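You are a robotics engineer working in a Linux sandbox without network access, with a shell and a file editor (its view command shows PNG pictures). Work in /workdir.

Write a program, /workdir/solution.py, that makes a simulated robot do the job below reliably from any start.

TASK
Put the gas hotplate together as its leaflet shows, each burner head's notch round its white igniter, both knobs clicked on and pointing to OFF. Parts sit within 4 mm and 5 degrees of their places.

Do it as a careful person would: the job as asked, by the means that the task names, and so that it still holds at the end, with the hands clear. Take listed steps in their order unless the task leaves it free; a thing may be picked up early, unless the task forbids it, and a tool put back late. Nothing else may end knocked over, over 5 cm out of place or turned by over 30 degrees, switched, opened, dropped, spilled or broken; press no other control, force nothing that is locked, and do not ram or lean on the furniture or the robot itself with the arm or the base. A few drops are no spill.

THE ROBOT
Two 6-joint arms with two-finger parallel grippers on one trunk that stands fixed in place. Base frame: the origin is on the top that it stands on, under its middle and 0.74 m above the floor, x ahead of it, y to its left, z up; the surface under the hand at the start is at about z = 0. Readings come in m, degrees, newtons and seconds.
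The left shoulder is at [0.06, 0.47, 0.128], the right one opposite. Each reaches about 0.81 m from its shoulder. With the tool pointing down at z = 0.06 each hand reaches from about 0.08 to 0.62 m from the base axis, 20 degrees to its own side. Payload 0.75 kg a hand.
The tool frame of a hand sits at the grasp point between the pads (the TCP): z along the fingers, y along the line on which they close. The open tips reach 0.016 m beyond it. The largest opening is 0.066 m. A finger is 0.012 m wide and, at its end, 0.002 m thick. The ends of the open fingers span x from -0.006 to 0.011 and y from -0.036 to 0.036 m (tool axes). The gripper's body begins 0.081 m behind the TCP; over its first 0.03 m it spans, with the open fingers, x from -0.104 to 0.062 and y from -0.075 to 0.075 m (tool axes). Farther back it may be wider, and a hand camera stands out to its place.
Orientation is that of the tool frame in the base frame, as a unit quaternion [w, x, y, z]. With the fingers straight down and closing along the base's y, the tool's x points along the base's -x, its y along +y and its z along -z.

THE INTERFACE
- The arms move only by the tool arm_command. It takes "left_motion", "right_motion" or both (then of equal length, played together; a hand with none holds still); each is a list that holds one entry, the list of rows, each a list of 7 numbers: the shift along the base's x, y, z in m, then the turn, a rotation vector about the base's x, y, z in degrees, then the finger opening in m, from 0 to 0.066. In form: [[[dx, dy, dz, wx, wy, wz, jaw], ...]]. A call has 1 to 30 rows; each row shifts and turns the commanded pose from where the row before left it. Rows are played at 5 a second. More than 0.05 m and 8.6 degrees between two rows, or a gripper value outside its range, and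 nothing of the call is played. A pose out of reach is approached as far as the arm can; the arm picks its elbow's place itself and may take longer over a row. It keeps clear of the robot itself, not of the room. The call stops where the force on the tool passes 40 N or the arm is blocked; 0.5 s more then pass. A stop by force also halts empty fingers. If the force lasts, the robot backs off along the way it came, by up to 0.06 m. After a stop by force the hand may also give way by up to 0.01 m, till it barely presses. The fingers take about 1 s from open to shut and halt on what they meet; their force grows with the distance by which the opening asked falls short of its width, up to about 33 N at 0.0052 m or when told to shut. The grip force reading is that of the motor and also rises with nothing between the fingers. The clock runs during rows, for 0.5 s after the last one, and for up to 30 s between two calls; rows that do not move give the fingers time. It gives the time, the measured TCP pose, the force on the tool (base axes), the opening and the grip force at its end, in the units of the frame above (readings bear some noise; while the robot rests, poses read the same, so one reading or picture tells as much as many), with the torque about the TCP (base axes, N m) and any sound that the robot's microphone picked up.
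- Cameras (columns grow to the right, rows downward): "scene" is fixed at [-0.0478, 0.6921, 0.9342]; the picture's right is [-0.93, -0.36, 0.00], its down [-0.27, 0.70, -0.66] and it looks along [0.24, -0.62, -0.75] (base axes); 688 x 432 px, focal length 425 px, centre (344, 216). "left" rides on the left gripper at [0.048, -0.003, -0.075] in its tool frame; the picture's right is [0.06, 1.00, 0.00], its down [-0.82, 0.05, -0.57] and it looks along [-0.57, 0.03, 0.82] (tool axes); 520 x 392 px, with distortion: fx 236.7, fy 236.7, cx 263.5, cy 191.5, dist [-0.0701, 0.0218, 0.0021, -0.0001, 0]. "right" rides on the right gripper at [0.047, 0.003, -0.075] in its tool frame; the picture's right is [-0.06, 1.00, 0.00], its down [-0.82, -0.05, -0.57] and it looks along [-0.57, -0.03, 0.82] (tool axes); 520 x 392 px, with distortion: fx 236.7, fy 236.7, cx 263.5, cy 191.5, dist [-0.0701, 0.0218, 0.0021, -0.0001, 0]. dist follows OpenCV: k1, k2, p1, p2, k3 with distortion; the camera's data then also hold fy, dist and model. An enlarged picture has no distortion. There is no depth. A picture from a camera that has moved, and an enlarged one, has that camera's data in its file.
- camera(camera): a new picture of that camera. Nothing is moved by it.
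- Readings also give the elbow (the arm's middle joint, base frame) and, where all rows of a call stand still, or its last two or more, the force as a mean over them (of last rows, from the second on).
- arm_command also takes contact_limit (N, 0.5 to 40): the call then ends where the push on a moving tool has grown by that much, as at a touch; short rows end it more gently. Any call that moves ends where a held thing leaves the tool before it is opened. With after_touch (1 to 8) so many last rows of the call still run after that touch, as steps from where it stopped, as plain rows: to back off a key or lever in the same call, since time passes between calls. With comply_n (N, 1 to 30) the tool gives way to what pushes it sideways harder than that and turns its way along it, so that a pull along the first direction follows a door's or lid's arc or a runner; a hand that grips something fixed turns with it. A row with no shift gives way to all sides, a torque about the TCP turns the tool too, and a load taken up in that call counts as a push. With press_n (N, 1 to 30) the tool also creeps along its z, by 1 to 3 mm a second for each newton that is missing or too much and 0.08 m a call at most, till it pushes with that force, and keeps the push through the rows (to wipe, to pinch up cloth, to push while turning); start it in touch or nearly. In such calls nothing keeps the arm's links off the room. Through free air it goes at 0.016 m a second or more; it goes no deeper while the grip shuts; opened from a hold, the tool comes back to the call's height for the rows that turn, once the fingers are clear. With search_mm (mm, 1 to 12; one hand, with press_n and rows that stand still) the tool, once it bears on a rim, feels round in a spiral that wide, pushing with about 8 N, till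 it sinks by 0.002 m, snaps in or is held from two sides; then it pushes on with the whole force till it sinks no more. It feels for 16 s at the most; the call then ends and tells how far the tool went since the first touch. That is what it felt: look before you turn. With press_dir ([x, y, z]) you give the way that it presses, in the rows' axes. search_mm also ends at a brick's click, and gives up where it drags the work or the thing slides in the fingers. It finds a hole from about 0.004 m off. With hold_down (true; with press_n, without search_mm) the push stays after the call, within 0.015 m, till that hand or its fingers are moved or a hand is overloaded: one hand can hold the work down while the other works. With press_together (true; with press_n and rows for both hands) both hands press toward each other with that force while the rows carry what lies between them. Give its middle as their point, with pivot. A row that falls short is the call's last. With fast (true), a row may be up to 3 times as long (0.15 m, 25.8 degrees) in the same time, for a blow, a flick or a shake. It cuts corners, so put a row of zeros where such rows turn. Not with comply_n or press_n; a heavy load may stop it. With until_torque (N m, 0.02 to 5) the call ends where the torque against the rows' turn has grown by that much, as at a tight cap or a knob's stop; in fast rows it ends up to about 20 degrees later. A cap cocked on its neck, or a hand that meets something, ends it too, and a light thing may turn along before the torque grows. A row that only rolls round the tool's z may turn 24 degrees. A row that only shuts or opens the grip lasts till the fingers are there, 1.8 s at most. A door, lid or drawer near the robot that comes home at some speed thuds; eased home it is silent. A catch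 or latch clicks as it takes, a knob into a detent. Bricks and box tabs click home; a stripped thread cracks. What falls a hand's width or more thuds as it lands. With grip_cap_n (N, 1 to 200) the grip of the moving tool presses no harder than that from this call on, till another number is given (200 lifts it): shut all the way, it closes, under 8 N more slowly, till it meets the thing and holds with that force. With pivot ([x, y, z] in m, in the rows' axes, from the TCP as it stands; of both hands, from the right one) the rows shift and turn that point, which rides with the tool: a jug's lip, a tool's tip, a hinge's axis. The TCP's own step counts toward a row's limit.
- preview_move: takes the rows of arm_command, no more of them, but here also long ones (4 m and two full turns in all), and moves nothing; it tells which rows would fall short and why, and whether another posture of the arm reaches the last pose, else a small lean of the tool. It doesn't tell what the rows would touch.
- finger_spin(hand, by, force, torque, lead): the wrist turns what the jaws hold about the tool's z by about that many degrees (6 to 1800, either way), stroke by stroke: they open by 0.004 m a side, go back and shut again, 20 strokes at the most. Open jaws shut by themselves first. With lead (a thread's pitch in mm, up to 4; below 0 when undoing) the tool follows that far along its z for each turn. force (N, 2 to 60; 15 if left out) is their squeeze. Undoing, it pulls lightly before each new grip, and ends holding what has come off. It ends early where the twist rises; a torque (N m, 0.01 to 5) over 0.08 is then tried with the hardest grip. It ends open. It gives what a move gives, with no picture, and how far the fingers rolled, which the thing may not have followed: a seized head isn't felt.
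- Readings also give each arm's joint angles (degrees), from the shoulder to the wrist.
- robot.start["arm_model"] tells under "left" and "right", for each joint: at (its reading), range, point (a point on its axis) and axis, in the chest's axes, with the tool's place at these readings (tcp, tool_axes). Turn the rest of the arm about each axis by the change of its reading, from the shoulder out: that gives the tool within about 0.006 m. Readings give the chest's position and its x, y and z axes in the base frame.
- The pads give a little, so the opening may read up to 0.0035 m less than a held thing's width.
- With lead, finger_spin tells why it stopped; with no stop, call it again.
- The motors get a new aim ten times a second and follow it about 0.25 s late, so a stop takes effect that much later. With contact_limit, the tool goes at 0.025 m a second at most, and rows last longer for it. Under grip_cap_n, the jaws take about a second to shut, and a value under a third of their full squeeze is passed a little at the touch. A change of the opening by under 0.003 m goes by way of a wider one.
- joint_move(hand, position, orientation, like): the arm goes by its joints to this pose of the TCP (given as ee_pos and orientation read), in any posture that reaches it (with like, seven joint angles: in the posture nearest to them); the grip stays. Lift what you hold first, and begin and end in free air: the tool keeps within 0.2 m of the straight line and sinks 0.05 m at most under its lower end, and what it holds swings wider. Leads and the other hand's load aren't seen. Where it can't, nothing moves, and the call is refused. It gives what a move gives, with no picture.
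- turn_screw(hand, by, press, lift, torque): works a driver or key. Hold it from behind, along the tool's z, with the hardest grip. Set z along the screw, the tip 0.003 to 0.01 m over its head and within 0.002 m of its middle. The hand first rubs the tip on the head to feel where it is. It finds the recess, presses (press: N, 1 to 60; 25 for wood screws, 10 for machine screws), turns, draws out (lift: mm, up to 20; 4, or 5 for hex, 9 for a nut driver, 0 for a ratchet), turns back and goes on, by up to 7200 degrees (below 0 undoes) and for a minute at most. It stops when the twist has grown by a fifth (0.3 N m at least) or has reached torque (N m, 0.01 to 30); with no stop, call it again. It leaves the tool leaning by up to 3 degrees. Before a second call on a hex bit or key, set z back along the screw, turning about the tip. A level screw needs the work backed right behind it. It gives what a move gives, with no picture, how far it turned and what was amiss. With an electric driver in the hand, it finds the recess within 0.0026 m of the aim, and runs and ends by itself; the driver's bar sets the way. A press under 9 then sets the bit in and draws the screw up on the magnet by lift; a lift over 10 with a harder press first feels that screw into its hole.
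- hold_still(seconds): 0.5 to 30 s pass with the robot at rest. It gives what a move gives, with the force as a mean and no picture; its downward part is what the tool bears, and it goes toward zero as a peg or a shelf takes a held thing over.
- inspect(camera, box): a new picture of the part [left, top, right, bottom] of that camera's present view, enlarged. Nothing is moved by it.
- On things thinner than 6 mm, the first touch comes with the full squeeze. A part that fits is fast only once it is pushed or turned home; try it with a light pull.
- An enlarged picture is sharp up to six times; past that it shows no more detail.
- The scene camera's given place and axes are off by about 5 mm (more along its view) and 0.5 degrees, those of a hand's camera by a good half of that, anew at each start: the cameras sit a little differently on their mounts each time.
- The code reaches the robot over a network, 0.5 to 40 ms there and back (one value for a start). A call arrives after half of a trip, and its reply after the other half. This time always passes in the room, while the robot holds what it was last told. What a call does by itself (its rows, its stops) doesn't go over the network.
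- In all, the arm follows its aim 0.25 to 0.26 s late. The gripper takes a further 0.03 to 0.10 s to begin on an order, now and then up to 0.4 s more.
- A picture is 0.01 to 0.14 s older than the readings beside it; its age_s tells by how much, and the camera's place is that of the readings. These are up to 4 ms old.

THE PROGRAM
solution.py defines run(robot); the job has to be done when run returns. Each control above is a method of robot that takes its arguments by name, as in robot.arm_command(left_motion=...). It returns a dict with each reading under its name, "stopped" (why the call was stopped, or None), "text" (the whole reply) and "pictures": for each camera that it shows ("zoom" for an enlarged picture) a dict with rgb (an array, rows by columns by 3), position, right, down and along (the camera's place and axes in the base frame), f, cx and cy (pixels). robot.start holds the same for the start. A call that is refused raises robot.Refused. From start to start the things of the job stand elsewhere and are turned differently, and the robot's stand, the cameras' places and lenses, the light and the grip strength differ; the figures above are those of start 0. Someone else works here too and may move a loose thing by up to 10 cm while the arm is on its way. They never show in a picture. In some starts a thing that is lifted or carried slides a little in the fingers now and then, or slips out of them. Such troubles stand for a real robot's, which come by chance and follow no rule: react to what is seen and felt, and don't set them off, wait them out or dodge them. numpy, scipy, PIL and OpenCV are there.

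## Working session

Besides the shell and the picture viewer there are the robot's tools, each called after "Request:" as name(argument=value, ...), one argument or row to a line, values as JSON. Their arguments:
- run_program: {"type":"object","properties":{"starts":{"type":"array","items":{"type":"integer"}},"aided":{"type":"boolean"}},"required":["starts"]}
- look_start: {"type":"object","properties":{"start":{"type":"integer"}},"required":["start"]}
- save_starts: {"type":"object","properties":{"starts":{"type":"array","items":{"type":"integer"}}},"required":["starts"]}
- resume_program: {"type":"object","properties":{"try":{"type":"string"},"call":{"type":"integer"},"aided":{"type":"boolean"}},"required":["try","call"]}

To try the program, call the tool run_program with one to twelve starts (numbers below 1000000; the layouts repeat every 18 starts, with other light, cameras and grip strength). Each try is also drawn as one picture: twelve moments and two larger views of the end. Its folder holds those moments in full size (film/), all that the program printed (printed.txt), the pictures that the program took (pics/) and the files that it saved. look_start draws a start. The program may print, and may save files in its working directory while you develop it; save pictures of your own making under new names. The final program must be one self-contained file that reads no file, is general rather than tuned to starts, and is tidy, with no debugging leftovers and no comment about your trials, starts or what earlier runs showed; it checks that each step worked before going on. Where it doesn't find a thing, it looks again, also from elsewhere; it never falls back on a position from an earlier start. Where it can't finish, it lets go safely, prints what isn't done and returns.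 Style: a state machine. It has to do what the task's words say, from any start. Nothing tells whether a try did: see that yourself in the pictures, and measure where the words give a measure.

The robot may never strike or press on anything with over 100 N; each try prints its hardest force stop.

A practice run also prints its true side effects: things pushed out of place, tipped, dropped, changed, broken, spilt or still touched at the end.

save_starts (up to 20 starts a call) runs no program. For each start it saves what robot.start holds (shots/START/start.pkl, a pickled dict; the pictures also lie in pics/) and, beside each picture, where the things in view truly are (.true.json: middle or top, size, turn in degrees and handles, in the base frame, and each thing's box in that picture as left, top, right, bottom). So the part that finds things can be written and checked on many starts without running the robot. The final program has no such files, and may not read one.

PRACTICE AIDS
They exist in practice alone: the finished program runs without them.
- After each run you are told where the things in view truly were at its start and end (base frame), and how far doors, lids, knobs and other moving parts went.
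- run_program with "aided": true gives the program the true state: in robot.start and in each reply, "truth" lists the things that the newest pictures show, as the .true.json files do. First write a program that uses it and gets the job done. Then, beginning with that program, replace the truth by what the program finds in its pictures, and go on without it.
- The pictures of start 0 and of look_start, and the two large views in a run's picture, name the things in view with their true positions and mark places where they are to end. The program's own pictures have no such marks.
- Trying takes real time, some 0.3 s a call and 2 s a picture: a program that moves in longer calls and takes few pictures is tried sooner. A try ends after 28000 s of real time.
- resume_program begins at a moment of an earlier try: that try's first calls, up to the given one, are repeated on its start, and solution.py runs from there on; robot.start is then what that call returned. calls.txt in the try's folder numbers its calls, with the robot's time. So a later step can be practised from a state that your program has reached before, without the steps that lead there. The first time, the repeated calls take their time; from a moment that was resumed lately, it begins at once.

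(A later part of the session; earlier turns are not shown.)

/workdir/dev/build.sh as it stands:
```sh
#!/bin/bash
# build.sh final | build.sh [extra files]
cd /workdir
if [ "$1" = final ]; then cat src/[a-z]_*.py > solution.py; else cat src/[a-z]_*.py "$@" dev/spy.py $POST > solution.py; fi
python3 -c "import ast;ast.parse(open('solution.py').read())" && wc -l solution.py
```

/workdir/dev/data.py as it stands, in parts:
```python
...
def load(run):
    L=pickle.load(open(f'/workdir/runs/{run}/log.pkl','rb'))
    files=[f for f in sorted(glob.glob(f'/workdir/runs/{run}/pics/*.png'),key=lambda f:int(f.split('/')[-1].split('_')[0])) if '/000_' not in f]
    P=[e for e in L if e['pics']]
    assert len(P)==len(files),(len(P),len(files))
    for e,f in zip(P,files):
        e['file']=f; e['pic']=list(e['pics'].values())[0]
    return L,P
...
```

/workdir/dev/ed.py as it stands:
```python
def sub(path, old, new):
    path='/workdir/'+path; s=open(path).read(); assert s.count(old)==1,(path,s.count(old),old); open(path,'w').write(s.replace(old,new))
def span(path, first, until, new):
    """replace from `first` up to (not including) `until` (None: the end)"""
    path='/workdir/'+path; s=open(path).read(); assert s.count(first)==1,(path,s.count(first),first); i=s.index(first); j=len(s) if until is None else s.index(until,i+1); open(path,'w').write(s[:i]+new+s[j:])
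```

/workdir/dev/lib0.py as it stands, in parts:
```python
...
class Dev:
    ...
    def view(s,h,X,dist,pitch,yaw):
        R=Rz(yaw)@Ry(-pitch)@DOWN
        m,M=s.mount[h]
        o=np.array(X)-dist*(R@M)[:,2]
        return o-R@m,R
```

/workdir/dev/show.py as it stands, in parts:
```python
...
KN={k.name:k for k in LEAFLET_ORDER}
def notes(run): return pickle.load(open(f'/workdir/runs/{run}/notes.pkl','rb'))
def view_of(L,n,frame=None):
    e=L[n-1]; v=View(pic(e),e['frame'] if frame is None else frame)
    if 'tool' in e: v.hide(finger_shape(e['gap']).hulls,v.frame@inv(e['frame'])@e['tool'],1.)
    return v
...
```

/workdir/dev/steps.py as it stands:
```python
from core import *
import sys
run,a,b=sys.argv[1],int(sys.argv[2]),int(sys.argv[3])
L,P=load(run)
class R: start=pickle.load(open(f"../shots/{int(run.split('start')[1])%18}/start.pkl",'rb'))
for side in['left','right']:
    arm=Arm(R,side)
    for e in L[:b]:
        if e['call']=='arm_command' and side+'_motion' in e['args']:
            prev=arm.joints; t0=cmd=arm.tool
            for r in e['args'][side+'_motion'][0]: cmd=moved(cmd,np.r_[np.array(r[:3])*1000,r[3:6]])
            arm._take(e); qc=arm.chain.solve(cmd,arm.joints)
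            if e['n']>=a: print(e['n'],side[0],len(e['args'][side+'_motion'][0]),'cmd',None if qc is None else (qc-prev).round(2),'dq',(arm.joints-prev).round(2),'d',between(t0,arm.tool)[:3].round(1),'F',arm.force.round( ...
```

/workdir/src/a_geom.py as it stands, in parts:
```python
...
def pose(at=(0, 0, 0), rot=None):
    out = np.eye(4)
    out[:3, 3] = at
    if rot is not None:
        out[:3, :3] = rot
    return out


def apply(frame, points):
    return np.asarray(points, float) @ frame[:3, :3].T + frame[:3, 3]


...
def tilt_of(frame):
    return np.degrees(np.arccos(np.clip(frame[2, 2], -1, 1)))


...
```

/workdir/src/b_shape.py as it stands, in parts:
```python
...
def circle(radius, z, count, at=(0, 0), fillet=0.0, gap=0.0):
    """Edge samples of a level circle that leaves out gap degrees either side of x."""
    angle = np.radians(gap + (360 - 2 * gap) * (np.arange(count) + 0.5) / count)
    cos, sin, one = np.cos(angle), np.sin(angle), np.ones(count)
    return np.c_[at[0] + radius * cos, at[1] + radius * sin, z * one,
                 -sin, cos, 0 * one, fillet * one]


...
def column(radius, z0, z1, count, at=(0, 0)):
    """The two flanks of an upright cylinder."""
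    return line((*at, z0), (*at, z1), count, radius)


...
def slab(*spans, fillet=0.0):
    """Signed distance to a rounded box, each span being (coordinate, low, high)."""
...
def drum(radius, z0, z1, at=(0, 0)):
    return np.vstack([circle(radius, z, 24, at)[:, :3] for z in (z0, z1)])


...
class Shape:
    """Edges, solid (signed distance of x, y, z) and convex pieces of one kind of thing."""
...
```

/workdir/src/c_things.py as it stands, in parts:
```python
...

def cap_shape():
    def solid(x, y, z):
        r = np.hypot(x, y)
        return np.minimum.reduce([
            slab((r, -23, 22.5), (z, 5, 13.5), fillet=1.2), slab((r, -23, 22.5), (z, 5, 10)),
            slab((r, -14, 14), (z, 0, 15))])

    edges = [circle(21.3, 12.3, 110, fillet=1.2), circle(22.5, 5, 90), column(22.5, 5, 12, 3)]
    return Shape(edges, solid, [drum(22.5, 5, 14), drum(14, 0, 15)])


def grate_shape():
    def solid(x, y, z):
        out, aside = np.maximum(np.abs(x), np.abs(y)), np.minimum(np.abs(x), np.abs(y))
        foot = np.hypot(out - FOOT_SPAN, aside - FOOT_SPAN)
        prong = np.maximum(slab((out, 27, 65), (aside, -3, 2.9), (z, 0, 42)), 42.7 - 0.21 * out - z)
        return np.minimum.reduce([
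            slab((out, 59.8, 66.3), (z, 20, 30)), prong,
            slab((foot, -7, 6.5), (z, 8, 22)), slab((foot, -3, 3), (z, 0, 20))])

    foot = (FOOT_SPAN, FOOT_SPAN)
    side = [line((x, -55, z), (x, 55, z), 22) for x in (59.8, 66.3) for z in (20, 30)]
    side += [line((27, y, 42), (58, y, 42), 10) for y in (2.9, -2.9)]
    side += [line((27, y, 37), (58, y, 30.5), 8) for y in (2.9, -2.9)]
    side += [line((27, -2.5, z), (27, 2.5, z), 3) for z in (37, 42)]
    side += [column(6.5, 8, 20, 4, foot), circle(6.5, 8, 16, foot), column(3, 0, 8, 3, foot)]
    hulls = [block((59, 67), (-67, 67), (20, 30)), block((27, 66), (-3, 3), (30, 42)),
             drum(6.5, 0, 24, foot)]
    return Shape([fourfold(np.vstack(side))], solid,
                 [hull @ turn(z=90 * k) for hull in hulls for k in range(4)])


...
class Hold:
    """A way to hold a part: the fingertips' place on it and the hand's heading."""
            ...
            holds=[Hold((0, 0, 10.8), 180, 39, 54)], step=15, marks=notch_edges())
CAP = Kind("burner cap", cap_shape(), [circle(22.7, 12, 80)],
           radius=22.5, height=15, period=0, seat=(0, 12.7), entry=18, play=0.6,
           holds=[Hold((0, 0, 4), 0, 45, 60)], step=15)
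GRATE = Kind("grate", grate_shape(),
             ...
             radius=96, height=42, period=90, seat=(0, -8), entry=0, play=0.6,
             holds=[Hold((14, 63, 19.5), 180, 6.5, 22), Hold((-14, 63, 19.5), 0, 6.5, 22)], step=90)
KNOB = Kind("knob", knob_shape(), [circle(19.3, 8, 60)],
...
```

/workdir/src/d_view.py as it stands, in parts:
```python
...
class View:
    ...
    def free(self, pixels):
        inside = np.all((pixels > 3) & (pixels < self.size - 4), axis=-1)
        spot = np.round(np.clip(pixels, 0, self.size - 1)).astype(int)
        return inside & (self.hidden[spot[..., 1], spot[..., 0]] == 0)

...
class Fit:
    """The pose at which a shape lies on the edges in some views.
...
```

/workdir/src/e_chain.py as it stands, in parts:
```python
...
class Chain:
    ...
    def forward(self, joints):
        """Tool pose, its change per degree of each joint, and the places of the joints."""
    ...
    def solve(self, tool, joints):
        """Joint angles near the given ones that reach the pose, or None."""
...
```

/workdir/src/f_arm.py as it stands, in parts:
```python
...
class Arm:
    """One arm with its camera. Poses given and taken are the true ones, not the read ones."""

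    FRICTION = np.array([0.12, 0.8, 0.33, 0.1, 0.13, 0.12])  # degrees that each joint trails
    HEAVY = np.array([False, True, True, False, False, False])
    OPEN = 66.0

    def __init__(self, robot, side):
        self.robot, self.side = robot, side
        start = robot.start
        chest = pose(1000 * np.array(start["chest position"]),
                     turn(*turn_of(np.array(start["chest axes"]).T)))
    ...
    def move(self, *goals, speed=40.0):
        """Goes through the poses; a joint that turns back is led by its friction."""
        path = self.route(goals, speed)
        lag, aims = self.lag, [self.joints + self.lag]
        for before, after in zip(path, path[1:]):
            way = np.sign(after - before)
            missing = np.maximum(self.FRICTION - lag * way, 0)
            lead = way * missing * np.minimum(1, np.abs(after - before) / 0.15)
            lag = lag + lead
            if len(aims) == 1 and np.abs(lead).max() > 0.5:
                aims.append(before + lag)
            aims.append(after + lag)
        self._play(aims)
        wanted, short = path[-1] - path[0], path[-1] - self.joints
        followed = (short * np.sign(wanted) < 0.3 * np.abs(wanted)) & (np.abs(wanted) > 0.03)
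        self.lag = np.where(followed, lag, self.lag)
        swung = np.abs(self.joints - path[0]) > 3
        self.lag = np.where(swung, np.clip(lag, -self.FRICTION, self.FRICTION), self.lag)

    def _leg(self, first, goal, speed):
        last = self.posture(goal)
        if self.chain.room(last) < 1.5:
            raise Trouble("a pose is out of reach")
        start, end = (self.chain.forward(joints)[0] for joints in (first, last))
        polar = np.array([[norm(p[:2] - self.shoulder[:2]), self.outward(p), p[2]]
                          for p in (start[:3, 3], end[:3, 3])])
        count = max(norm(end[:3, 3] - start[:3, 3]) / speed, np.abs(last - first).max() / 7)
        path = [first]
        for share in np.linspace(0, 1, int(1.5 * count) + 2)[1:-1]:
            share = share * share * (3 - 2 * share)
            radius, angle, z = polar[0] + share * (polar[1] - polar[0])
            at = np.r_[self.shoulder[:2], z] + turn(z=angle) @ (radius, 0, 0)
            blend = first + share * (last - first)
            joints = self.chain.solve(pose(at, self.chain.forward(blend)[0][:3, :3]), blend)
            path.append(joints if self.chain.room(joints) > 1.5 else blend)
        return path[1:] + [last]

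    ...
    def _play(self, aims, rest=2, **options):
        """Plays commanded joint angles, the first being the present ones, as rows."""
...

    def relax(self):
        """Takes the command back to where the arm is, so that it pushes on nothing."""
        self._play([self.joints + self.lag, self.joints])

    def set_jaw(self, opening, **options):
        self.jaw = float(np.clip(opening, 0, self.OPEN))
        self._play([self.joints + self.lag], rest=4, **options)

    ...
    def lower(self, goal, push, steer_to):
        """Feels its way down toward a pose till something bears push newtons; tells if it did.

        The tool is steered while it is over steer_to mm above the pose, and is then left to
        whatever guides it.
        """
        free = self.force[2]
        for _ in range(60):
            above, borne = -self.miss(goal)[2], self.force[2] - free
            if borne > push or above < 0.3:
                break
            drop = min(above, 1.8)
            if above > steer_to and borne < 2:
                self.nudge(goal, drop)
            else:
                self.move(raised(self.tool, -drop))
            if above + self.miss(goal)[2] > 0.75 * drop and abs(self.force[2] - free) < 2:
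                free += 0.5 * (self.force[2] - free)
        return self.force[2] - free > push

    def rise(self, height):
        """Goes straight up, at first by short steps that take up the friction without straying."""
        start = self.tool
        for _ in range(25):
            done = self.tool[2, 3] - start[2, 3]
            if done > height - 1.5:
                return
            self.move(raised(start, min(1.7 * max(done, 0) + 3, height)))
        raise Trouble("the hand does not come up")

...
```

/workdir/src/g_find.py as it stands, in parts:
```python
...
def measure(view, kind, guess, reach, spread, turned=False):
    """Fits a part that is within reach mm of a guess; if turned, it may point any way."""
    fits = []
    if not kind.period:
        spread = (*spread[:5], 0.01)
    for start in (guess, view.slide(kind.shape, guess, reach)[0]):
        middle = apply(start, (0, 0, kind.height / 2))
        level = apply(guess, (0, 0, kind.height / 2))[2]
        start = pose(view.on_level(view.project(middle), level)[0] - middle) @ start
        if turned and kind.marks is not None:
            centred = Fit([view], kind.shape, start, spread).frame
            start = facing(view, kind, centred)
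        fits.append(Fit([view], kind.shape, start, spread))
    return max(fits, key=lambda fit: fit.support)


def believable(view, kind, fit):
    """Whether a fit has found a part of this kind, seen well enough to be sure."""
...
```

```bash
cd /workdir/dev && (python3 steps.py 010_start11 211 235; python3 steps.py 010_start3 258 268; python3 steps.py 010_start7 600 608) | sed -E 's/ +/ /g; s/\[ /[/g; s/ \]/]/g'; python3 show.py 010_start7 514 549 611 623 646 010_start11 268
```

```text
211 l 3 cmd [-0.1 -0. 0.01 0.05 0.15 -0.03] dq [-0.01 0.01 0.19 -0.03 -0.09 -0.01] d [0. 0.4 -1.1] F [5.1 -8.5 0.9] 1.6
212 l 3 cmd [-0.09 0.01 0.32 0.11 -0.38 -0.06] dq [-0.03 0.12 0.19 0.55 -0.15 -0.04] d [-1.5 -0.7 -2.2] F [4.4 -8.8 0.7] 1.6
213 l 3 cmd [-0.09 0.04 0.31 -0.66 -0.42 -0.04] dq [-0.16 -0.15 0.17 -0.54 -0.18 -0.15] d [3. 1.7 0.6] F [-1.1 0.8 -2.8] 1.6
214 l 3 cmd [0.21 0.03 0.31 0.31 -0.39 0.22] dq [-0.01 -0.01 1.02 -0. -1.02 0.01] d [-0. 0.1 -5.3] F [4.9 -8.5 0.6] 1.6
215 l 3 cmd [0. 0.13 0.29 -0. -0.32 0.] dq [0.02 0.05 0.2 -0. -0.25 0.02] d [-0.1 -0.2 -1.5] F [4.8 -8.1 0.3] 1.6
216 l 3 cmd [0. 0.14 0.29 -0. -0.32 0.] dq [-0.01 -0.19 0.68 -0. -0.5 0.] d [-0.3 0.6 -1.8] F [3.2 -5.4 -0.9] 1.6
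217 l 3 cmd [0. 0.14 0.29 -0. -0.32 0.] dq [0.02 0.08 -0.14 -0. 0.06 0.02] d [0. -0.3 0.] F [4.3 -6.7 0.7] 1.6
218 l 3 cmd [0. 0.12 0.3 0. -0.32 0.] dq [0.03 -0.05 0.65 -0. -0.6 0.04] d [-0.4 0.1 -2.9] F [3.8 -5.6 0.2] 1.6
219 l 3 cmd [0. 0.13 0.29 -0. -0.32 0.] dq [0. 0.09 0.23 0. -0.33 -0.1] d [0.1 -0.2 -2.1] F [4.2 -6.9 0.4] 1.6
220 l 3 cmd [0. 0.14 0.29 -0. -0.32 0.] dq [-0. -0.1 0.56 0.03 -0.57 0.] d [-0.1 -0. -2.] F [4.1 -6.6 0.3] 1.6
221 l 3 cmd [0. 0.11 0.29 -0. -0.32 0.] dq [0.01 -0.02 0.01 -0. 0.01 0.01] d [-0.1 0. 0.1] F [-0.1 0.5 -1.] 1.6
222 l 3 cmd [0. 0.08 0.3 -0. -0.32 0.] dq [-0.01 -0.05 0.09 0.03 -0.15 -0.01] d [0.1 -0.2 -0.] F [2.5 -3.6 0.7] 1.6
223 l 3 cmd [0. 0.05 0.3 -0. -0.33 0.] dq [0.03 0.15 0.49 -0.07 -0.42 0.04] d [-0.3 0.4 -4.] F [2.8 -4.2 0.4] 1.6
224 l 3 cmd [0. 0.05 0.29 -0. -0.32 0.] dq [-0.01 -0.05 0.27 0.06 -0.44 -0.02] d [0.2 -0.5 -0.9] F [3.2 -4.8 1.] 1.6
225 l 3 cmd [0. 0.03 0.29 -0. -0.32 0.] dq [-0.01 -0.04 0.1 0.03 -0.17 -0.01] d [0.1 -0.2 -0.1] F [1.9 -3.5 0.8] 1.6
226 l 3 cmd [0. 0.03 0.3 -0. -0.32 0.] dq [0.01 0.02 0.64 -0.03 -0.56 0.03] d [-0.3 0.5 -3.6] F [3.3 -4.5 0.7] 1.6
227 l 3 cmd [0. 0.03 0.28 -0. -0.32 0.] dq [0.02 -0.07 0.2 -0.05 -0.38 0.03] d [0.3 -0.5 -0.3] F [2.6 -4.3 0.9] 1.6
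228 l 3 cmd [0. 0.03 0.28 -0. -0.32 0.] dq [0.02 -0.01 0.45 -0.03 -0.32 0.03] d [-0.4 0.5 -2.2] F [2.9 -4.5 1.9] 1.6
229 l 3 cmd [0. 0.04 0.28 -0. -0.31 0.] dq [-0.02 -0.07 0.13 0.03 -0.17 -0.02] d [0.1 -0.1 -0.] F [2.4 -3.4 3.1] 1.6
230 l 3 cmd [0. 0.03 0.28 -0. -0.32 0.] dq [-0.03 -0.03 0.1 0.07 -0.29 -0.04] d [0.4 -0.5 -0.2] F [3. -4.4 8.1] 1.5
231 l 3 cmd [0.18 -1.08 -2.59 -0.12 2.05 -0.02] dq [0.05 0. -1.93 -0.01 1.56 0.02] d [0.7 -2. 10.1] F [-1.4 2.4 -2.3] 1.5
232 l 4 cmd [0. -0. 0. 0. -0. 0.] dq [0.03 -0.05 -0.29 -0.08 0.2 0.03] d [0.2 -0.4 2.] F [0. 0.2 -1.3] 6.9
233 l 4 cmd [0. -0. 0. -0. 0. 0.] dq [0.01 0.01 -0.05 -0. 0.04 0.01] d [-0.1 -0.1 0.2] F [2.4 -3.8 -0.2] 16.2
234 l 4 cmd [-0. -0.24 -3.2 -0. 2.51 -0.01] dq [0. -0.01 -3.54 0.09 2.86 -0.06] d [1.2 -2.6 18.8] F [0.7 -0.8 -0.8] 16.2
235 l 3 cmd [-0. -0.35 -1.79 -0.14 2.68 0.07] dq [-0.02 -0.04 -2.08 0.09 2.63 0.05] d [-1.2 1.8 11.2] F [-0.9 1.5 -2.7] 16.2
258 r 3 cmd [0.02 0.12 0.15 -0.33 -0.17 0.04] dq [0.01 0.1 0.1 -0.29 -0.5 0.11] d [1. 1. -1.3] F [0.6 2.9 1.3] 16.8
259 r 3 cmd [0.03 0.12 0.15 0.12 0.5 -0.07] dq [-0. 0.04 0.36 0.03 0.32 -0.01] d [-0.5 -3. -2.2] F [0.5 0.6 1.] 16.8
260 r 3 cmd [0.03 0.12 0.14 0.1 -0.6 -0.04] dq [0.01 0.15 -0.09 0.08 0.08 -0.13] d [-0.4 -0. -0.9] F [-0.3 -2.2 1.2] 16.8
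261 r 3 cmd [0.01 0.12 0.14 0.05 -0.62 0.07] dq [0.08 0.11 0.16 0.13 -0.71 0.16] d [-0.9 1.6 -1.8] F [-0.3 -1.6 1.6] 16.8
262 r 3 cmd [-0.11 0.12 0.14 -0.2 -0.28 -0.16] dq [-0.09 0.2 -0.1 0.06 -0.33 -0.22] d [0.8 1.2 -1.3] F [-0.2 0.4 1.5] 16.8
263 r 4 cmd [0.02 0.04 0.05 -0.16 1.15 0.14] dq [0.01 -0.1 0.43 -0.38 0.52 0.02] d [0.6 -4. -1.2] F [0.4 1.4 3.] 16.6
264 r 3 cmd [-0.01 -1.33 -1.26 0.02 -0.17 -0.16] dq [-0.02 0.09 -1.14 0.06 0.47 0.05] d [0.6 4.1 4.8] F [-0.4 -4.5 -1.8] 16.2
265 r 4 cmd [0. -0. -0. -0. 0. -0.] dq [0.01 -0.02 -0.01 -0.17 -0.25 -0.05] d [0.6 0.9 0.3] F [0.1 0.6 -0.9] 6.8
266 r 4 cmd [-0. -0. 0. 0. -0. -0.] dq [0.03 -0.09 0.13 -0.08 -0.18 0.06] d [0. 0.1 0.2] F [0.4 1.4 -0.1] 1.2
267 r 4 cmd [-0. -1.07 -1.52 0. 0.55 -0.01] dq [-0.01 0.07 -1.14 0.01 0.24 0.07] d [0.8 4.8 5.1] F [0.1 -0.3 -2.9] 1.2
268 r 4 cmd [0.03 -0.83 0.91 -0.01 1.44 -0.08] dq [-0. -0.76 0.16 0.06 1.69 -0.06] d [-0.9 -5.5 6.] F [1.2 7.8 -1.3] 0.1
600 r 3 cmd [-0. 0.06 0.25 0. -0.31 -0.] dq [0.01 0.03 0.16 0.03 -0.35 0.01] d [0.1 0.5 -1.1] F [0.5 1. 1.5] 43.4
601 r 3 cmd [-0. 0.06 0.24 0. -0.31 -0.] dq [-0. -0.01 0.09 -0.04 -0.34 0.02] d [0.5 0.6 -0.4] F [0.7 0.4 2.8] 43.4
602 r 3 cmd [-0. 0.06 0.25 0. -0.31 -0.] dq [0.02 0.05 0.08 0.07 -0.04 0.01] d [-0.5 0. -0.9] F [1. 1.6 11.2] 43.4
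603 r 3 cmd [0.13 -1.04 -3.04 0.02 1.55 0.46] dq [-0.01 -0.02 -2.38 -0.03 1.32 -0.08] d [3.2 4.9 12.5] F [-2.1 -4.2 -2.2] 43.4
604 r 4 cmd [0. -0. 0. -0. -0. 0.] dq [-0.01 -0.08 0.09 0.03 -0.16 -0.01] d [0.1 0.2 0.3] F [-2. -3.2 -1.6] 50.3
605 r 4 cmd [0. -0. 0. 0. 0. 0.] dq [0.01 0.01 -0.06 0. 0.05 0.] d [0. 0.1 0.2] F [-0.2 -0.3 -0.] 59.5
606 r 4 cmd [-0. -0.61 -3.2 -0. 1.85 0.] dq [0.03 -0.02 -2.79 0.11 1.35 0.28] d [3. 6.2 14.8] F [-0.5 -1.4 -2.4] 59.5
607 r 3 cmd [-0.05 -1.03 -1.22 -0.13 3.49 -0.22] dq [0.03 -0.13 -1.67 -0.05 3.94 0.02] d [-3.7 -6.1 9.7] F [0. 0.2 -2.4] 59.5
608 r 3 cmd [-0.06 -0.61 -0.02 -0.08 -0.05 -0.24] dq [-0.01 -0.75 -0.16 -0.07 -0.02 -0.39] d [0.6 0.3 7.5] F [1.7 2.6 -1.] 59.5
```

View /workdir/pics/m1.png

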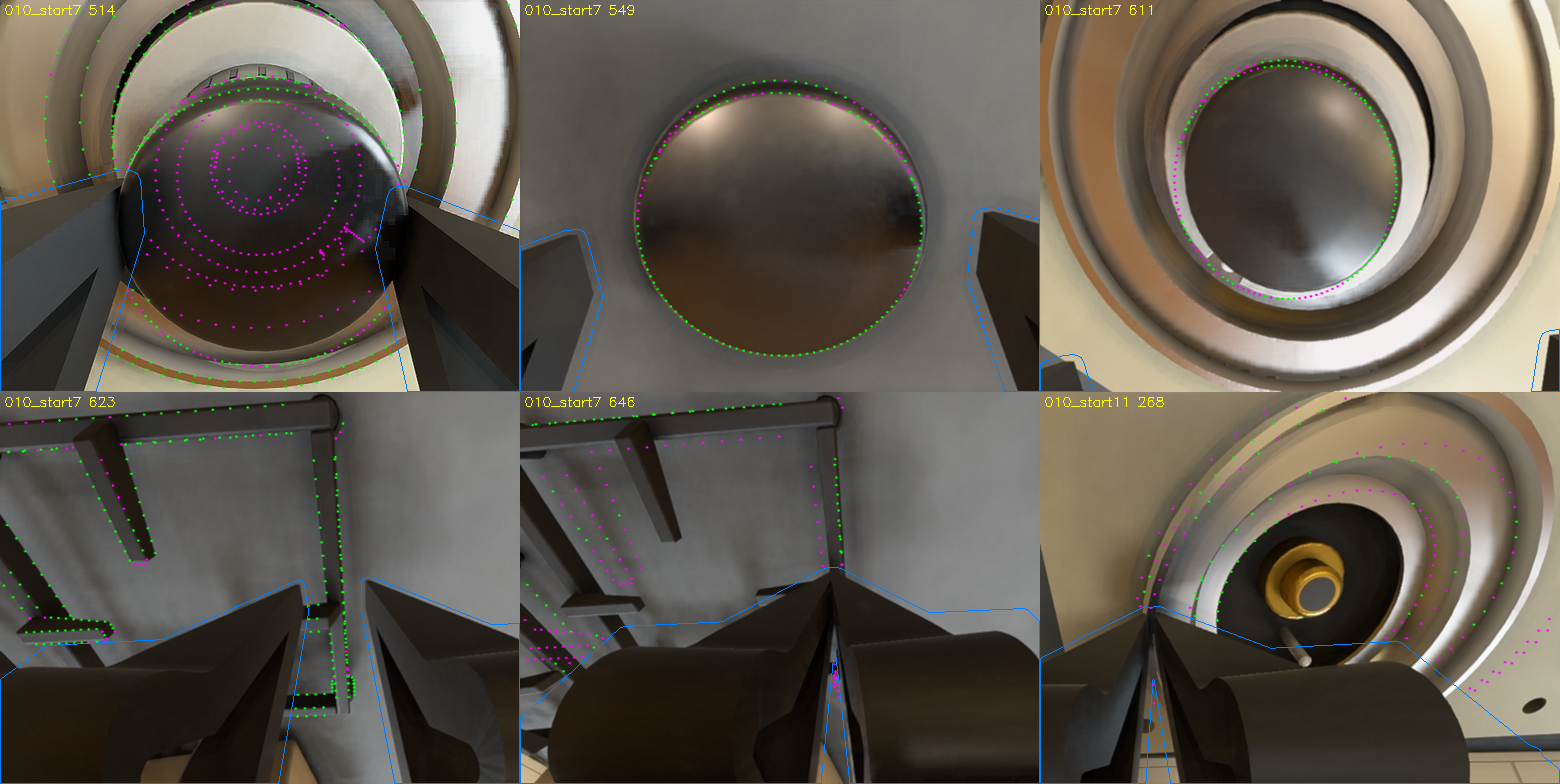

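```bash
cd /workdir/dev && python3 - <<'EOF'
from ed import *
A='src/f_arm.py'
sub(A,'[0.12, 0.8, 0.33, 0.1, 0.13, 0.12])  ','[0.12, 1.0, 0.35, 0.1, 0.2, 0.12])   ')
span(A,'        wanted, short = ','    def _leg','''        wanted, short = path[-1] - path[0], path[-1] - self.joints
        followed = (short * np.sign(wanted) < 0.4 * np.abs(wanted)) & (np.abs(wanted) > 0.08)
        self.lag = np.clip(np.where(followed, lag, self.lag), -self.FRICTION, self.FRICTION)

''')
span(A,'    def relax','    def set_jaw','''    def ease(self, free):
        """Takes the command back up till the tool bears little more than it does when free."""
        for _ in range(8):
            if self.force[2] - free > 3.5:
                lag, jacobian = self.lag, self.chain.forward(self.joints)[1]
                up = np.linalg.solve(jacobian, (0, 0, 1.2, 0, 0, 0))
                self._play([self.joints + lag, self.joints + lag + up])
                self.lag = lag

''')
sub(A,'''        return self.force[2] - free > push
''','''        touched = self.force[2] - free > push
        self.ease(free)
        return touched
''')
sub(A,'min(1.7 * max(done, 0) + 3, height)','min(1.7 * max(done, 0) + 2, height)')
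S='src/j_states.py'
s=open('../'+S).read(); import re; s=re.sub(r' *arm\.relax\(\)\n','',s); open('../'+S,'w').write(s)
T='src/c_things.py'
sub(T,'Hold((14, 63, 19.5), 180, 6.5, 22), Hold((-14, 63, 19.5), 0, 6.5, 22)','Hold((17, 63, 19.5), 0, 6.5, 22), Hold((-17, 63, 19.5), 180, 6.5, 22)')
span(T,'def cap_shape','def grate_shape','''def cap_shape():
    def solid(x, y, z):
        r = np.hypot(x, y)
        return np.minimum.reduce([
            slab((r, -22, 22), (z, 5, 13.5), fillet=1.2), slab((r, -22, 22), (z, 5, 10)),
            slab((r, -14, 14), (z, 0, 15))])

    edges = [circle(20.8, 12.3, 110, fillet=1.2), circle(22, 5, 90), column(22, 5, 12, 3)]
    return Shape(edges, solid, [drum(22, 5, 14), drum(14, 0, 15)])


''')
sub(T,'[circle(22.7, 12, 80)]','[circle(22.2, 11, 80)]')
sub(T,'radius=22.5,','radius=22,')
sub(T,'Hold((0, 0, 4), 0, 45, 60)','Hold((0, 0, 4), 0, 44, 60)')
sub('src/g_find.py','''    return max(fits, key=lambda fit: fit.support)
''','''    best = max(fits, key=lambda fit: fit.support).frame
    ray = best[:3, 3] - view.frame[:3, 3]
    for start in (guess, pose(-0.03 * ray) @ best, pose(0.03 * ray) @ best):
        fits.append(Fit([view], kind.shape, start, spread, slack=0.5))
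    return max(fits, key=lambda fit: fit.support)
''')
EOF
cat > remeasure.py <<'EOF'
from show import *
name=sys.argv[1]
for run in sys.argv[2:]:
    L,P=load(run)
    for m in notes(run):
        if m['what']=='measure' and name in m['kind']:
            v=view_of(L,m['view'],m['frame']); k=KN[m['kind']]; f=measure(v,k,m['guess'],m['reach'],m['spread'],m['turned'])
            T=[t for t in L[m['view']-1].get('truth',[]) if k.name in t['name']]; c=apply(f.frame,(0,0,k.height/2))
            d=min((c-np.array(t['centre'])*1000 for t in T),key=norm,default=np.full(3,999.))
            if max(f.support,m['support'])>.45: print(run,m['view'],f"{m['support']:.2f} -> {f.support:.2f} n {f.count} tilt {tilt_of(f.frame):.1f}",d.round(1),believable(v,k,f))
EOF
python3 remeasure.py cap 010_start7 010_start3 010_start11
```

```text
010_start7 57 0.96 -> 0.96 n 149 tilt 0.4 [2.6 0.3 2.8] True
010_start7 71 0.79 -> 0.85 n 143 tilt 1.4 [-1.3 -7.9 -6.5] False
010_start7 76 0.83 -> 0.85 n 144 tilt 0.5 [-1.3  0.1 -4.2] False
010_start7 78 0.82 -> 0.85 n 143 tilt 0.6 [-1.5  0.7 -4. ] False
010_start7 85 0.83 -> 0.90 n 145 tilt 1.4 [-3.6  0.4  0.9] True
010_start7 477 0.96 -> 0.97 n 143 tilt 1.0 [2.6 0.3 0.5] True
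010_start7 482 0.98 -> 0.98 n 143 tilt 0.5 [2.7 0.8 0.7] True
010_start7 487 0.99 -> 0.99 n 143 tilt 0.5 [2.8 0.9 0.3] True
010_start7 504 0.97 -> 0.97 n 114 tilt 1.1 [ 3.   0.5 -0.4] True
010_start7 508 0.94 -> 0.92 n 114 tilt 0.3 [1.6 1.  0.7] True
010_start7 514 0.74 -> 0.91 n 114 tilt 0.7 [ 1.1  1.  -0.3] True
010_start7 521 0.97 -> 0.97 n 114 tilt 1.8 [1.6 0.9 0. ] True
010_start7 536 0.95 -> 0.96 n 139 tilt 1.4 [0.6 0.8 0.5] True
010_start7 539 0.83 -> 0.88 n 145 tilt 1.5 [-1.6  0.3 -2.6] True
010_start7 544 0.71 -> 0.79 n 145 tilt 2.2 [-1.3  0.8 -2.1] True
010_start7 549 0.76 -> 0.78 n 144 tilt 1.5 [-1.1 -0.1 -2.2] True
010_start7 565 0.96 -> 0.97 n 118 tilt 1.3 [-2.5  0.2 -0.7] True
010_start7 569 0.99 -> 0.99 n 118 tilt 0.5 [ 1.   0.7 -0.3] True
010_start7 576 0.92 -> 0.93 n 119 tilt 0.6 [-0.2 -0.1  0.1] True
010_start7 580 0.94 -> 0.93 n 119 tilt 0.7 [-0.  -0.   0.2] True
010_start7 611 0.58 -> 0.81 n 144 tilt 5.5 [ 0.8  0.7 -1. ] True
010_start3 56 0.82 -> 0.83 n 156 tilt 1.1 [ 8.  -1.1  1.6] True
010_start3 74 0.70 -> 0.77 n 148 tilt 0.3 [-6.7  7.7 -2.9] False
010_start3 82 0.48 -> 0.51 n 128 tilt 1.5 [-559.3  150.2    3.4] False
010_start3 89 0.90 -> 0.90 n 122 tilt 1.5 [ 0.8 -6.1 -3.2] True
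010_start11 57 0.87 -> 0.87 n 126 tilt 1.6 [-5.   1.4  1.2] True
010_start11 74 0.74 -> 0.80 n 148 tilt 0.4 [ 10.6 -18.9  -9.7] False
010_start11 81 0.72 -> 0.73 n 147 tilt 0.4 [ 0.2  9.2 -0.7] False
010_start11 89 0.83 -> 0.87 n 134 tilt 1.7 [-0.8 -1.5 -2.5] True
```

```bash
cd /workdir && dev/build.sh
```

```text
1690 solution.py
```

Request:
run_program(
  starts=[3,11,7,4,0],
  aided=true,
)

```text
start 3: the program ran to its end; ended at 1106 s after 871 calls; force stops 0; side effects: porch grate1 is still touched; picture: runs/011_start3/film.png
truly, at the start (base frame, m): drip pan middle [0.388, 0.223, 0.01], turned 125.0 degrees; burner head middle [0.411, 0.388, 0.01], turned -156.0 degrees; burner cap middle [0.309, 0.396, 0.008], turned -76.0 degrees; small grate middle [0.443, -0.369, 0.021], turned -67.0 degrees; drip pan middle [0.113, 0.158, 0.01], turned -72.0 degrees; burner head middle [0.572, 0.253, 0.01], turned 88.0 degrees; burner cap middle [0.611, -0.448, 0.008], turned -171.0 degrees; small grate middle [0.08, -0.31, 0.021], turned -84.0 degrees; red knob middle [0.283, -0.489, 0.014], turned 102.0 degrees; red knob middle [0.437, -0.548, 0.014], turned -55.0 degrees; gas hotplate middle [0.348, -0.065, 0.039], turned -90.0 degrees; hotplate leaflet middle [0.642, -0.032, 0.133], turned -92.0 degrees
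truly, at the end (base frame, m): drip pan middle [0.37, 0.024, 0.063], turned 165.0 degrees; burner head middle [0.37, 0.023, 0.072], turned -90.0 degrees; burner cap middle [0.371, 0.024, 0.084], turned 108.0 degrees; small grate middle [0.369, -0.154, 0.078], turned -90.0 degrees; drip pan middle [0.369, -0.152, 0.063], turned -12.0 degrees; burner head middle [0.37, -0.152, 0.072], turned -90.0 degrees; burner cap middle [0.37, -0.152, 0.084], turned -126.0 degrees; small grate middle [0.248, -0.624, 0.161], turned 154.0 degrees; red knob middle [0.283, -0.489, 0.014], turned 102.0 degrees; red knob middle [0.437, -0.548, 0.014], turned -55.0 degrees; linen tray middle [0.375, 0.82, 0.023], turned 0.0 degrees; coffee filter ring middle [0.355, -0.895, 0.013], turned -90.0 degrees
                                                                                                                                                                                                                                                                                                                                                                                                                                                                                                                                                                                                                                                                                                                                                                                                                                                                                                                                                                                                                                                                                                                                                                                                                                                                                                                                                                                                                                                                                                                                                                                                                                                                    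                                                                                                                                                                                                                                                                                                                                                                                                                                                                                                                                                                                                                                                                                                                                                                                                                                                                                                                              .

start 11: the program ran to its end; ended at 662 s after 523 calls; force stops 0; side effects: none; picture: runs/011_start11/film.png
truly, at the start (base frame, m): drip pan middle [0.393, 0.312, 0.01], turned -111.0 degrees; burner head middle [0.565, 0.33, 0.01], turned -7.0 degrees; burner cap middle [0.525, 0.432, 0.008], turned 67.0 degrees; small grate middle [0.47, -0.305, 0.021], turned 152.0 degrees; drip pan middle [0.077, 0.241, 0.01], turned -106.0 degrees; burner head middle [0.438, 0.539, 0.01], turned -169.0 degrees; burner cap middle [0.437, -0.488, 0.008], turned -74.0 degrees; small grate middle [0.145, -0.256, 0.021], turned -179.0 degrees; red knob middle [0.335, -0.447, 0.014], turned 178.0 degrees; red knob middle [0.204, -0.409, 0.014], turned -56.0 degrees; gas hotplate middle [0.348, 0.035, 0.039], turned -90.0 degrees; hotplate leaflet middle [0.618, 0.038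, 0.133], turned -93.0 degrees
truly, at the end (base frame, m): drip pan middle [0.37, 0.124, 0.063], turned -146.0 degrees; burner head middle [0.531, 0.337, 0.01], turned -8.0 degrees; burner cap middle [0.525, 0.432, 0.008], turned 67.0 degrees; small grate middle [0.47, -0.305, 0.021], turned 152.0 degrees; drip pan middle [0.369, -0.052, 0.063], turned -4.0 degrees; burner head middle [0.37, 0.122, 0.072], turned -90.0 degrees; burner cap middle [0.437, -0.488, 0.008], turned -74.0 degrees; small grate middle [0.145, -0.256, 0.021], turned -179.0 degrees; red knob middle [0.335, -0.447, 0.014], turned 178.0 degrees; red knob middle [0.204, -0.409, 0.014], turned -56.0 degrees; coffee filter ring middle [0.355, -0.795, 0.013], turned -90.0 degrees; coffee basket middle [0.405, -0.915, 0.023], turned -90.0 degrees; linen tray middle [0.375, 0.92, 0.023], turned 0.0 degrees; pump stem middle [0.285, -0.985, 0.08], turned -90.0 degrees
                                                                                                                                                                                                                                                                                                                                                                                                                                                                                                                                                                                                                                                                                                                                                                                                                                                                                                                                                                                                                                                                                                                                                                                                                                                                                                                                                                                                                                                                                                       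                                                                                                                                                                                                                                                                                                                                                                                                                                                                                                                                                                                                                                                                                                                                                                                                                                                                                                                                                                                                                                                                                           .

start 7: the program ran to its end; ended at 1381 s after 1075 calls; force stops 0; side effects: none; picture: runs/011_start7/film.png
truly, at the start (base frame, m): drip pan middle [0.47, 0.383, 0.01], turned -87.0 degrees; burner head middle [0.462, 0.544, 0.01], turned -65.0 degrees; burner cap middle [0.226, 0.468, 0.008], turned -105.0 degrees; small grate middle [0.364, -0.237, 0.021], turned 85.0 degrees; drip pan middle [0.069, 0.188, 0.01], turned -1.0 degrees; burner head middle [0.186, 0.563, 0.01], turned -24.0 degrees; burner cap middle [0.225, -0.468, 0.008], turned 140.0 degrees; small grate middle [0.187, -0.261, 0.021], turned 170.0 degrees; red knob middle [0.408, -0.393, 0.014], turned 128.0 degrees; red knob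 middle [0.477, -0.389, 0.014], turned -47.0 degrees; gas hotplate middle [0.298, 0.035, 0.039], turned -90.0 degrees; hotplate leaflet middle [0.559, -0.034, 0.133], turned -89.0 degrees
truly, at the end (base frame, m): drip pan middle [0.321, -0.052, 0.063], turned 132.0 degrees; burner head middle [0.32, 0.123, 0.072], turned -91.0 degrees; burner cap middle [0.32, 0.124, 0.084], turned -118.0 degrees; small grate middle [0.321, 0.123, 0.078], turned 90.0 degrees; drip pan middle [0.32, 0.122, 0.063], turned 42.0 degrees; burner head middle [0.32, -0.052, 0.072], turned -90.0 degrees; burner cap middle [0.32, -0.051, 0.084], turned -176.0 degrees; small grate middle [0.32, -0.052, 0.078], turned -180.0 degrees; red knob middle [0.303, -0.297, 0.014], turned 116.0 degrees; red knob middle [0.212, -0.053, 0.08], turned -89.0 degrees; coffee filter ring middle [0.305, -0.795, 0.013], turned -90.0 degrees; coffee basket middle [0.355, -0.915, 0.023], turned -90.0 degrees; linen tray middle [0.325, 0.92, 0.023], turned 0.0 degrees; pump stem middle [0.235, -0.985, 0.08], turned -90.0 degrees
                                                                                                                                                                                                                                                                                                                                                                                                                                                                                                                                                                                                                                                                                                                                                                                                                                                                                                                                                                                                                                                                                                                                                                                                                                                                                                                                           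                                                                                                                                                                                                                                                                                                                                                                                                                                                                                                                                                                                                                                                                                                                                                                                                                                                                                                                                                                                                                                                                                                                                                                                                                                                       .

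start 4: the program ran to its end; ended at 1426 s after 1142 calls; force stops 0; side effects: none; picture: runs/011_start4/film.png
truly, at the start (base frame, m): drip pan middle [0.585, 0.221, 0.01], turned 54.0 degrees; burner head middle [0.344, 0.178, 0.01], turned -167.0 degrees; burner cap middle [0.517, 0.419, 0.008], turned -2.0 degrees; small grate middle [0.396, -0.341, 0.021], turned -98.0 degrees; drip pan middle [0.103, 0.204, 0.01], turned 44.0 degrees; burner head middle [0.23, 0.384, 0.01], turned 35.0 degrees; burner cap middle [0.265, -0.376, 0.008], turned 82.0 degrees; small grate middle [0.132, -0.287, 0.021], turned 171.0 degrees; red knob middle [0.316, -0.467, 0.014], turned 5.0 degrees; red knob middle [0.215, -0.525, 0.014], turned 70.0 degrees; gas hotplate middle [0.349, -0.065, 0.039], turned -90.0 degrees; hotplate leaflet middle [0.633, -0.149, 0.133], turned -85.0 degrees
truly, at the end (base frame, m): drip pan middle [0.369, -0.153, 0.063], turned 11.0 degrees; burner head middle [0.37, -0.152, 0.072], turned -92.0 degrees; burner cap middle [0.371, 0.024, 0.084], turned -2.0 degrees; small grate middle [0.37, 0.023, 0.078], turned -179.0 degrees; drip pan middle [0.368, 0.024, 0.063], turned 12.0 degrees; burner head middle [0.37, 0.024, 0.072], turned -88.0 degrees; burner cap middle [0.37, -0.153, 0.084], turned 126.0 degrees; small grate middle [0.37, -0.153, 0.078], turned -179.0 degrees; red knob middle [0.262, 0.023, 0.08], turned -89.0 degrees; red knob middle [0.262, -0.153, 0.08], turned -89.0 degrees; linen tray middle [0.375, 0.82, 0.023], turned 0.0 degrees; coffee filter ring middle [0.355, -0.895, 0.013], turned -90.0 degrees
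                                                                                                                                                                                                                                                                                                                                                                                                                                                                                                                                                                                                                                                                                                                                                                                                                                                                                                                                                                                                                                                                                                                                                                                                                                                                                                                                                                                                                                                                                                                                                                                                                                                                                                                                                                                                                                                                                                                                                                                                                                                                                                                                                                                                                                                                                                                                                                                                                                                                                                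                                                                                                  .

start 0: the program ran to its end; ended at 1402 s after 1095 calls; force stops 0; side effects: none; picture: runs/011_start0/film.png
truly, at the start (base frame, m): drip pan middle [0.322, 0.287, 0.01], turned -104.0 degrees; burner head middle [0.559, 0.274, 0.01], turned 105.0 degrees; burner cap middle [0.224, 0.405, 0.008], turned 44.0 degrees; small grate middle [0.467, -0.318, 0.021], turned -85.0 degrees; drip pan middle [0.073, 0.15, 0.01], turned 154.0 degrees; burner head middle [0.432, 0.439, 0.01], turned 114.0 degrees; burner cap middle [0.512, -0.448, 0.008], turned -166.0 degrees; small grate middle [0.213, -0.3, 0.021], turned -102.0 degrees; red knob middle [0.189, -0.445, 0.014], turned -50.0 degrees; red knob middle [0.334, -0.464, 0.014], turned -134.0 degrees; gas hotplate middle [0.349, -0.015, 0.039], turned -90.0 degrees; hotplate leaflet middle [0.642, -0.011, 0.133], turned -93.0 degrees
truly, at the end (base frame, m): drip pan middle [0.37, 0.072, 0.063], turned -94.0 degrees; burner head middle [0.37, -0.103, 0.072], turned -90.0 degrees; burner cap middle [0.371, 0.073, 0.084], turned 28.0 degrees; small grate middle [0.37, 0.074, 0.078], turned 180.0 degrees; drip pan middle [0.368, -0.103, 0.063], turned -173.0 degrees; burner head middle [0.37, 0.073, 0.072], turned -87.0 degrees; burner cap middle [0.371, -0.102, 0.084], turned -47.0 degrees; small grate middle [0.371, -0.104, 0.078], turned -90.0 degrees; red knob middle [0.189, -0.445, 0.014], turned -50.0 degrees; red knob middle [0.262, -0.103, 0.08], turned -89.0 degrees; coffee filter ring middle [0.355, -0.845, 0.013], turned -90.0 degrees; linen tray middle [0.375, 0.87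, 0.023], turned 0.0 degrees; coffee basket middle [0.405, -0.965, 0.023], turned -90.0 degrees
                                                                                                                                                                                                                                                                                                                                                                                                                                                                                                                                                                                                                                                                                                                                                                                                                                                                                                                                                                                                                                                                                                                                                                                                                                                                                                                                                                                                                                                                                                                                                                                                                                                                                                                                                                                                                                                                                                                                                                                                                                                                                                                                                                                                                                                                                                                                                                                                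                                                                                                                                                                                                  .
```

```bash
cd /workdir; ls; ls src dev runs; wc -l src/*.py
```

```text
dev
pics
runs
shots
solution.py
src
start0
dev:
build.sh
core.py
data.py
ed.py
fing.pkl
hp.pkl
lib0.py
mont.py
p.sh
plan_test.py
plot.py
remeasure.py
sag.py
show.py
spy.py
steps.py
t1.py
t2.py
t3.py
t4.py
t5.py
t6.py
t7.py
t8.py
x_survey.py

runs:
002_start1
003_start13
004_start13
005_start13
005_start2
006_start13
007_start0
007_start17
007_start2
008_start11
008_start3
009_start11
009_start3
010_start11
010_start3
010_start7
011_start0
011_start11
011_start3
011_start4
011_start7

src:
a_geom.py
b_shape.py
c_things.py
d_view.py
e_chain.py
f_arm.py
g_find.py
h_bench.py
i_plan.py
j_states.py
   83 src/a_geom.py
   88 src/b_shape.py
  253 src/c_things.py
  186 src/d_view.py
   46 src/e_chain.py
  257 src/f_arm.py
  108 src/g_find.py
  262 src/h_bench.py
  100 src/i_plan.py
  217 src/j_states.py
 1600 total
```

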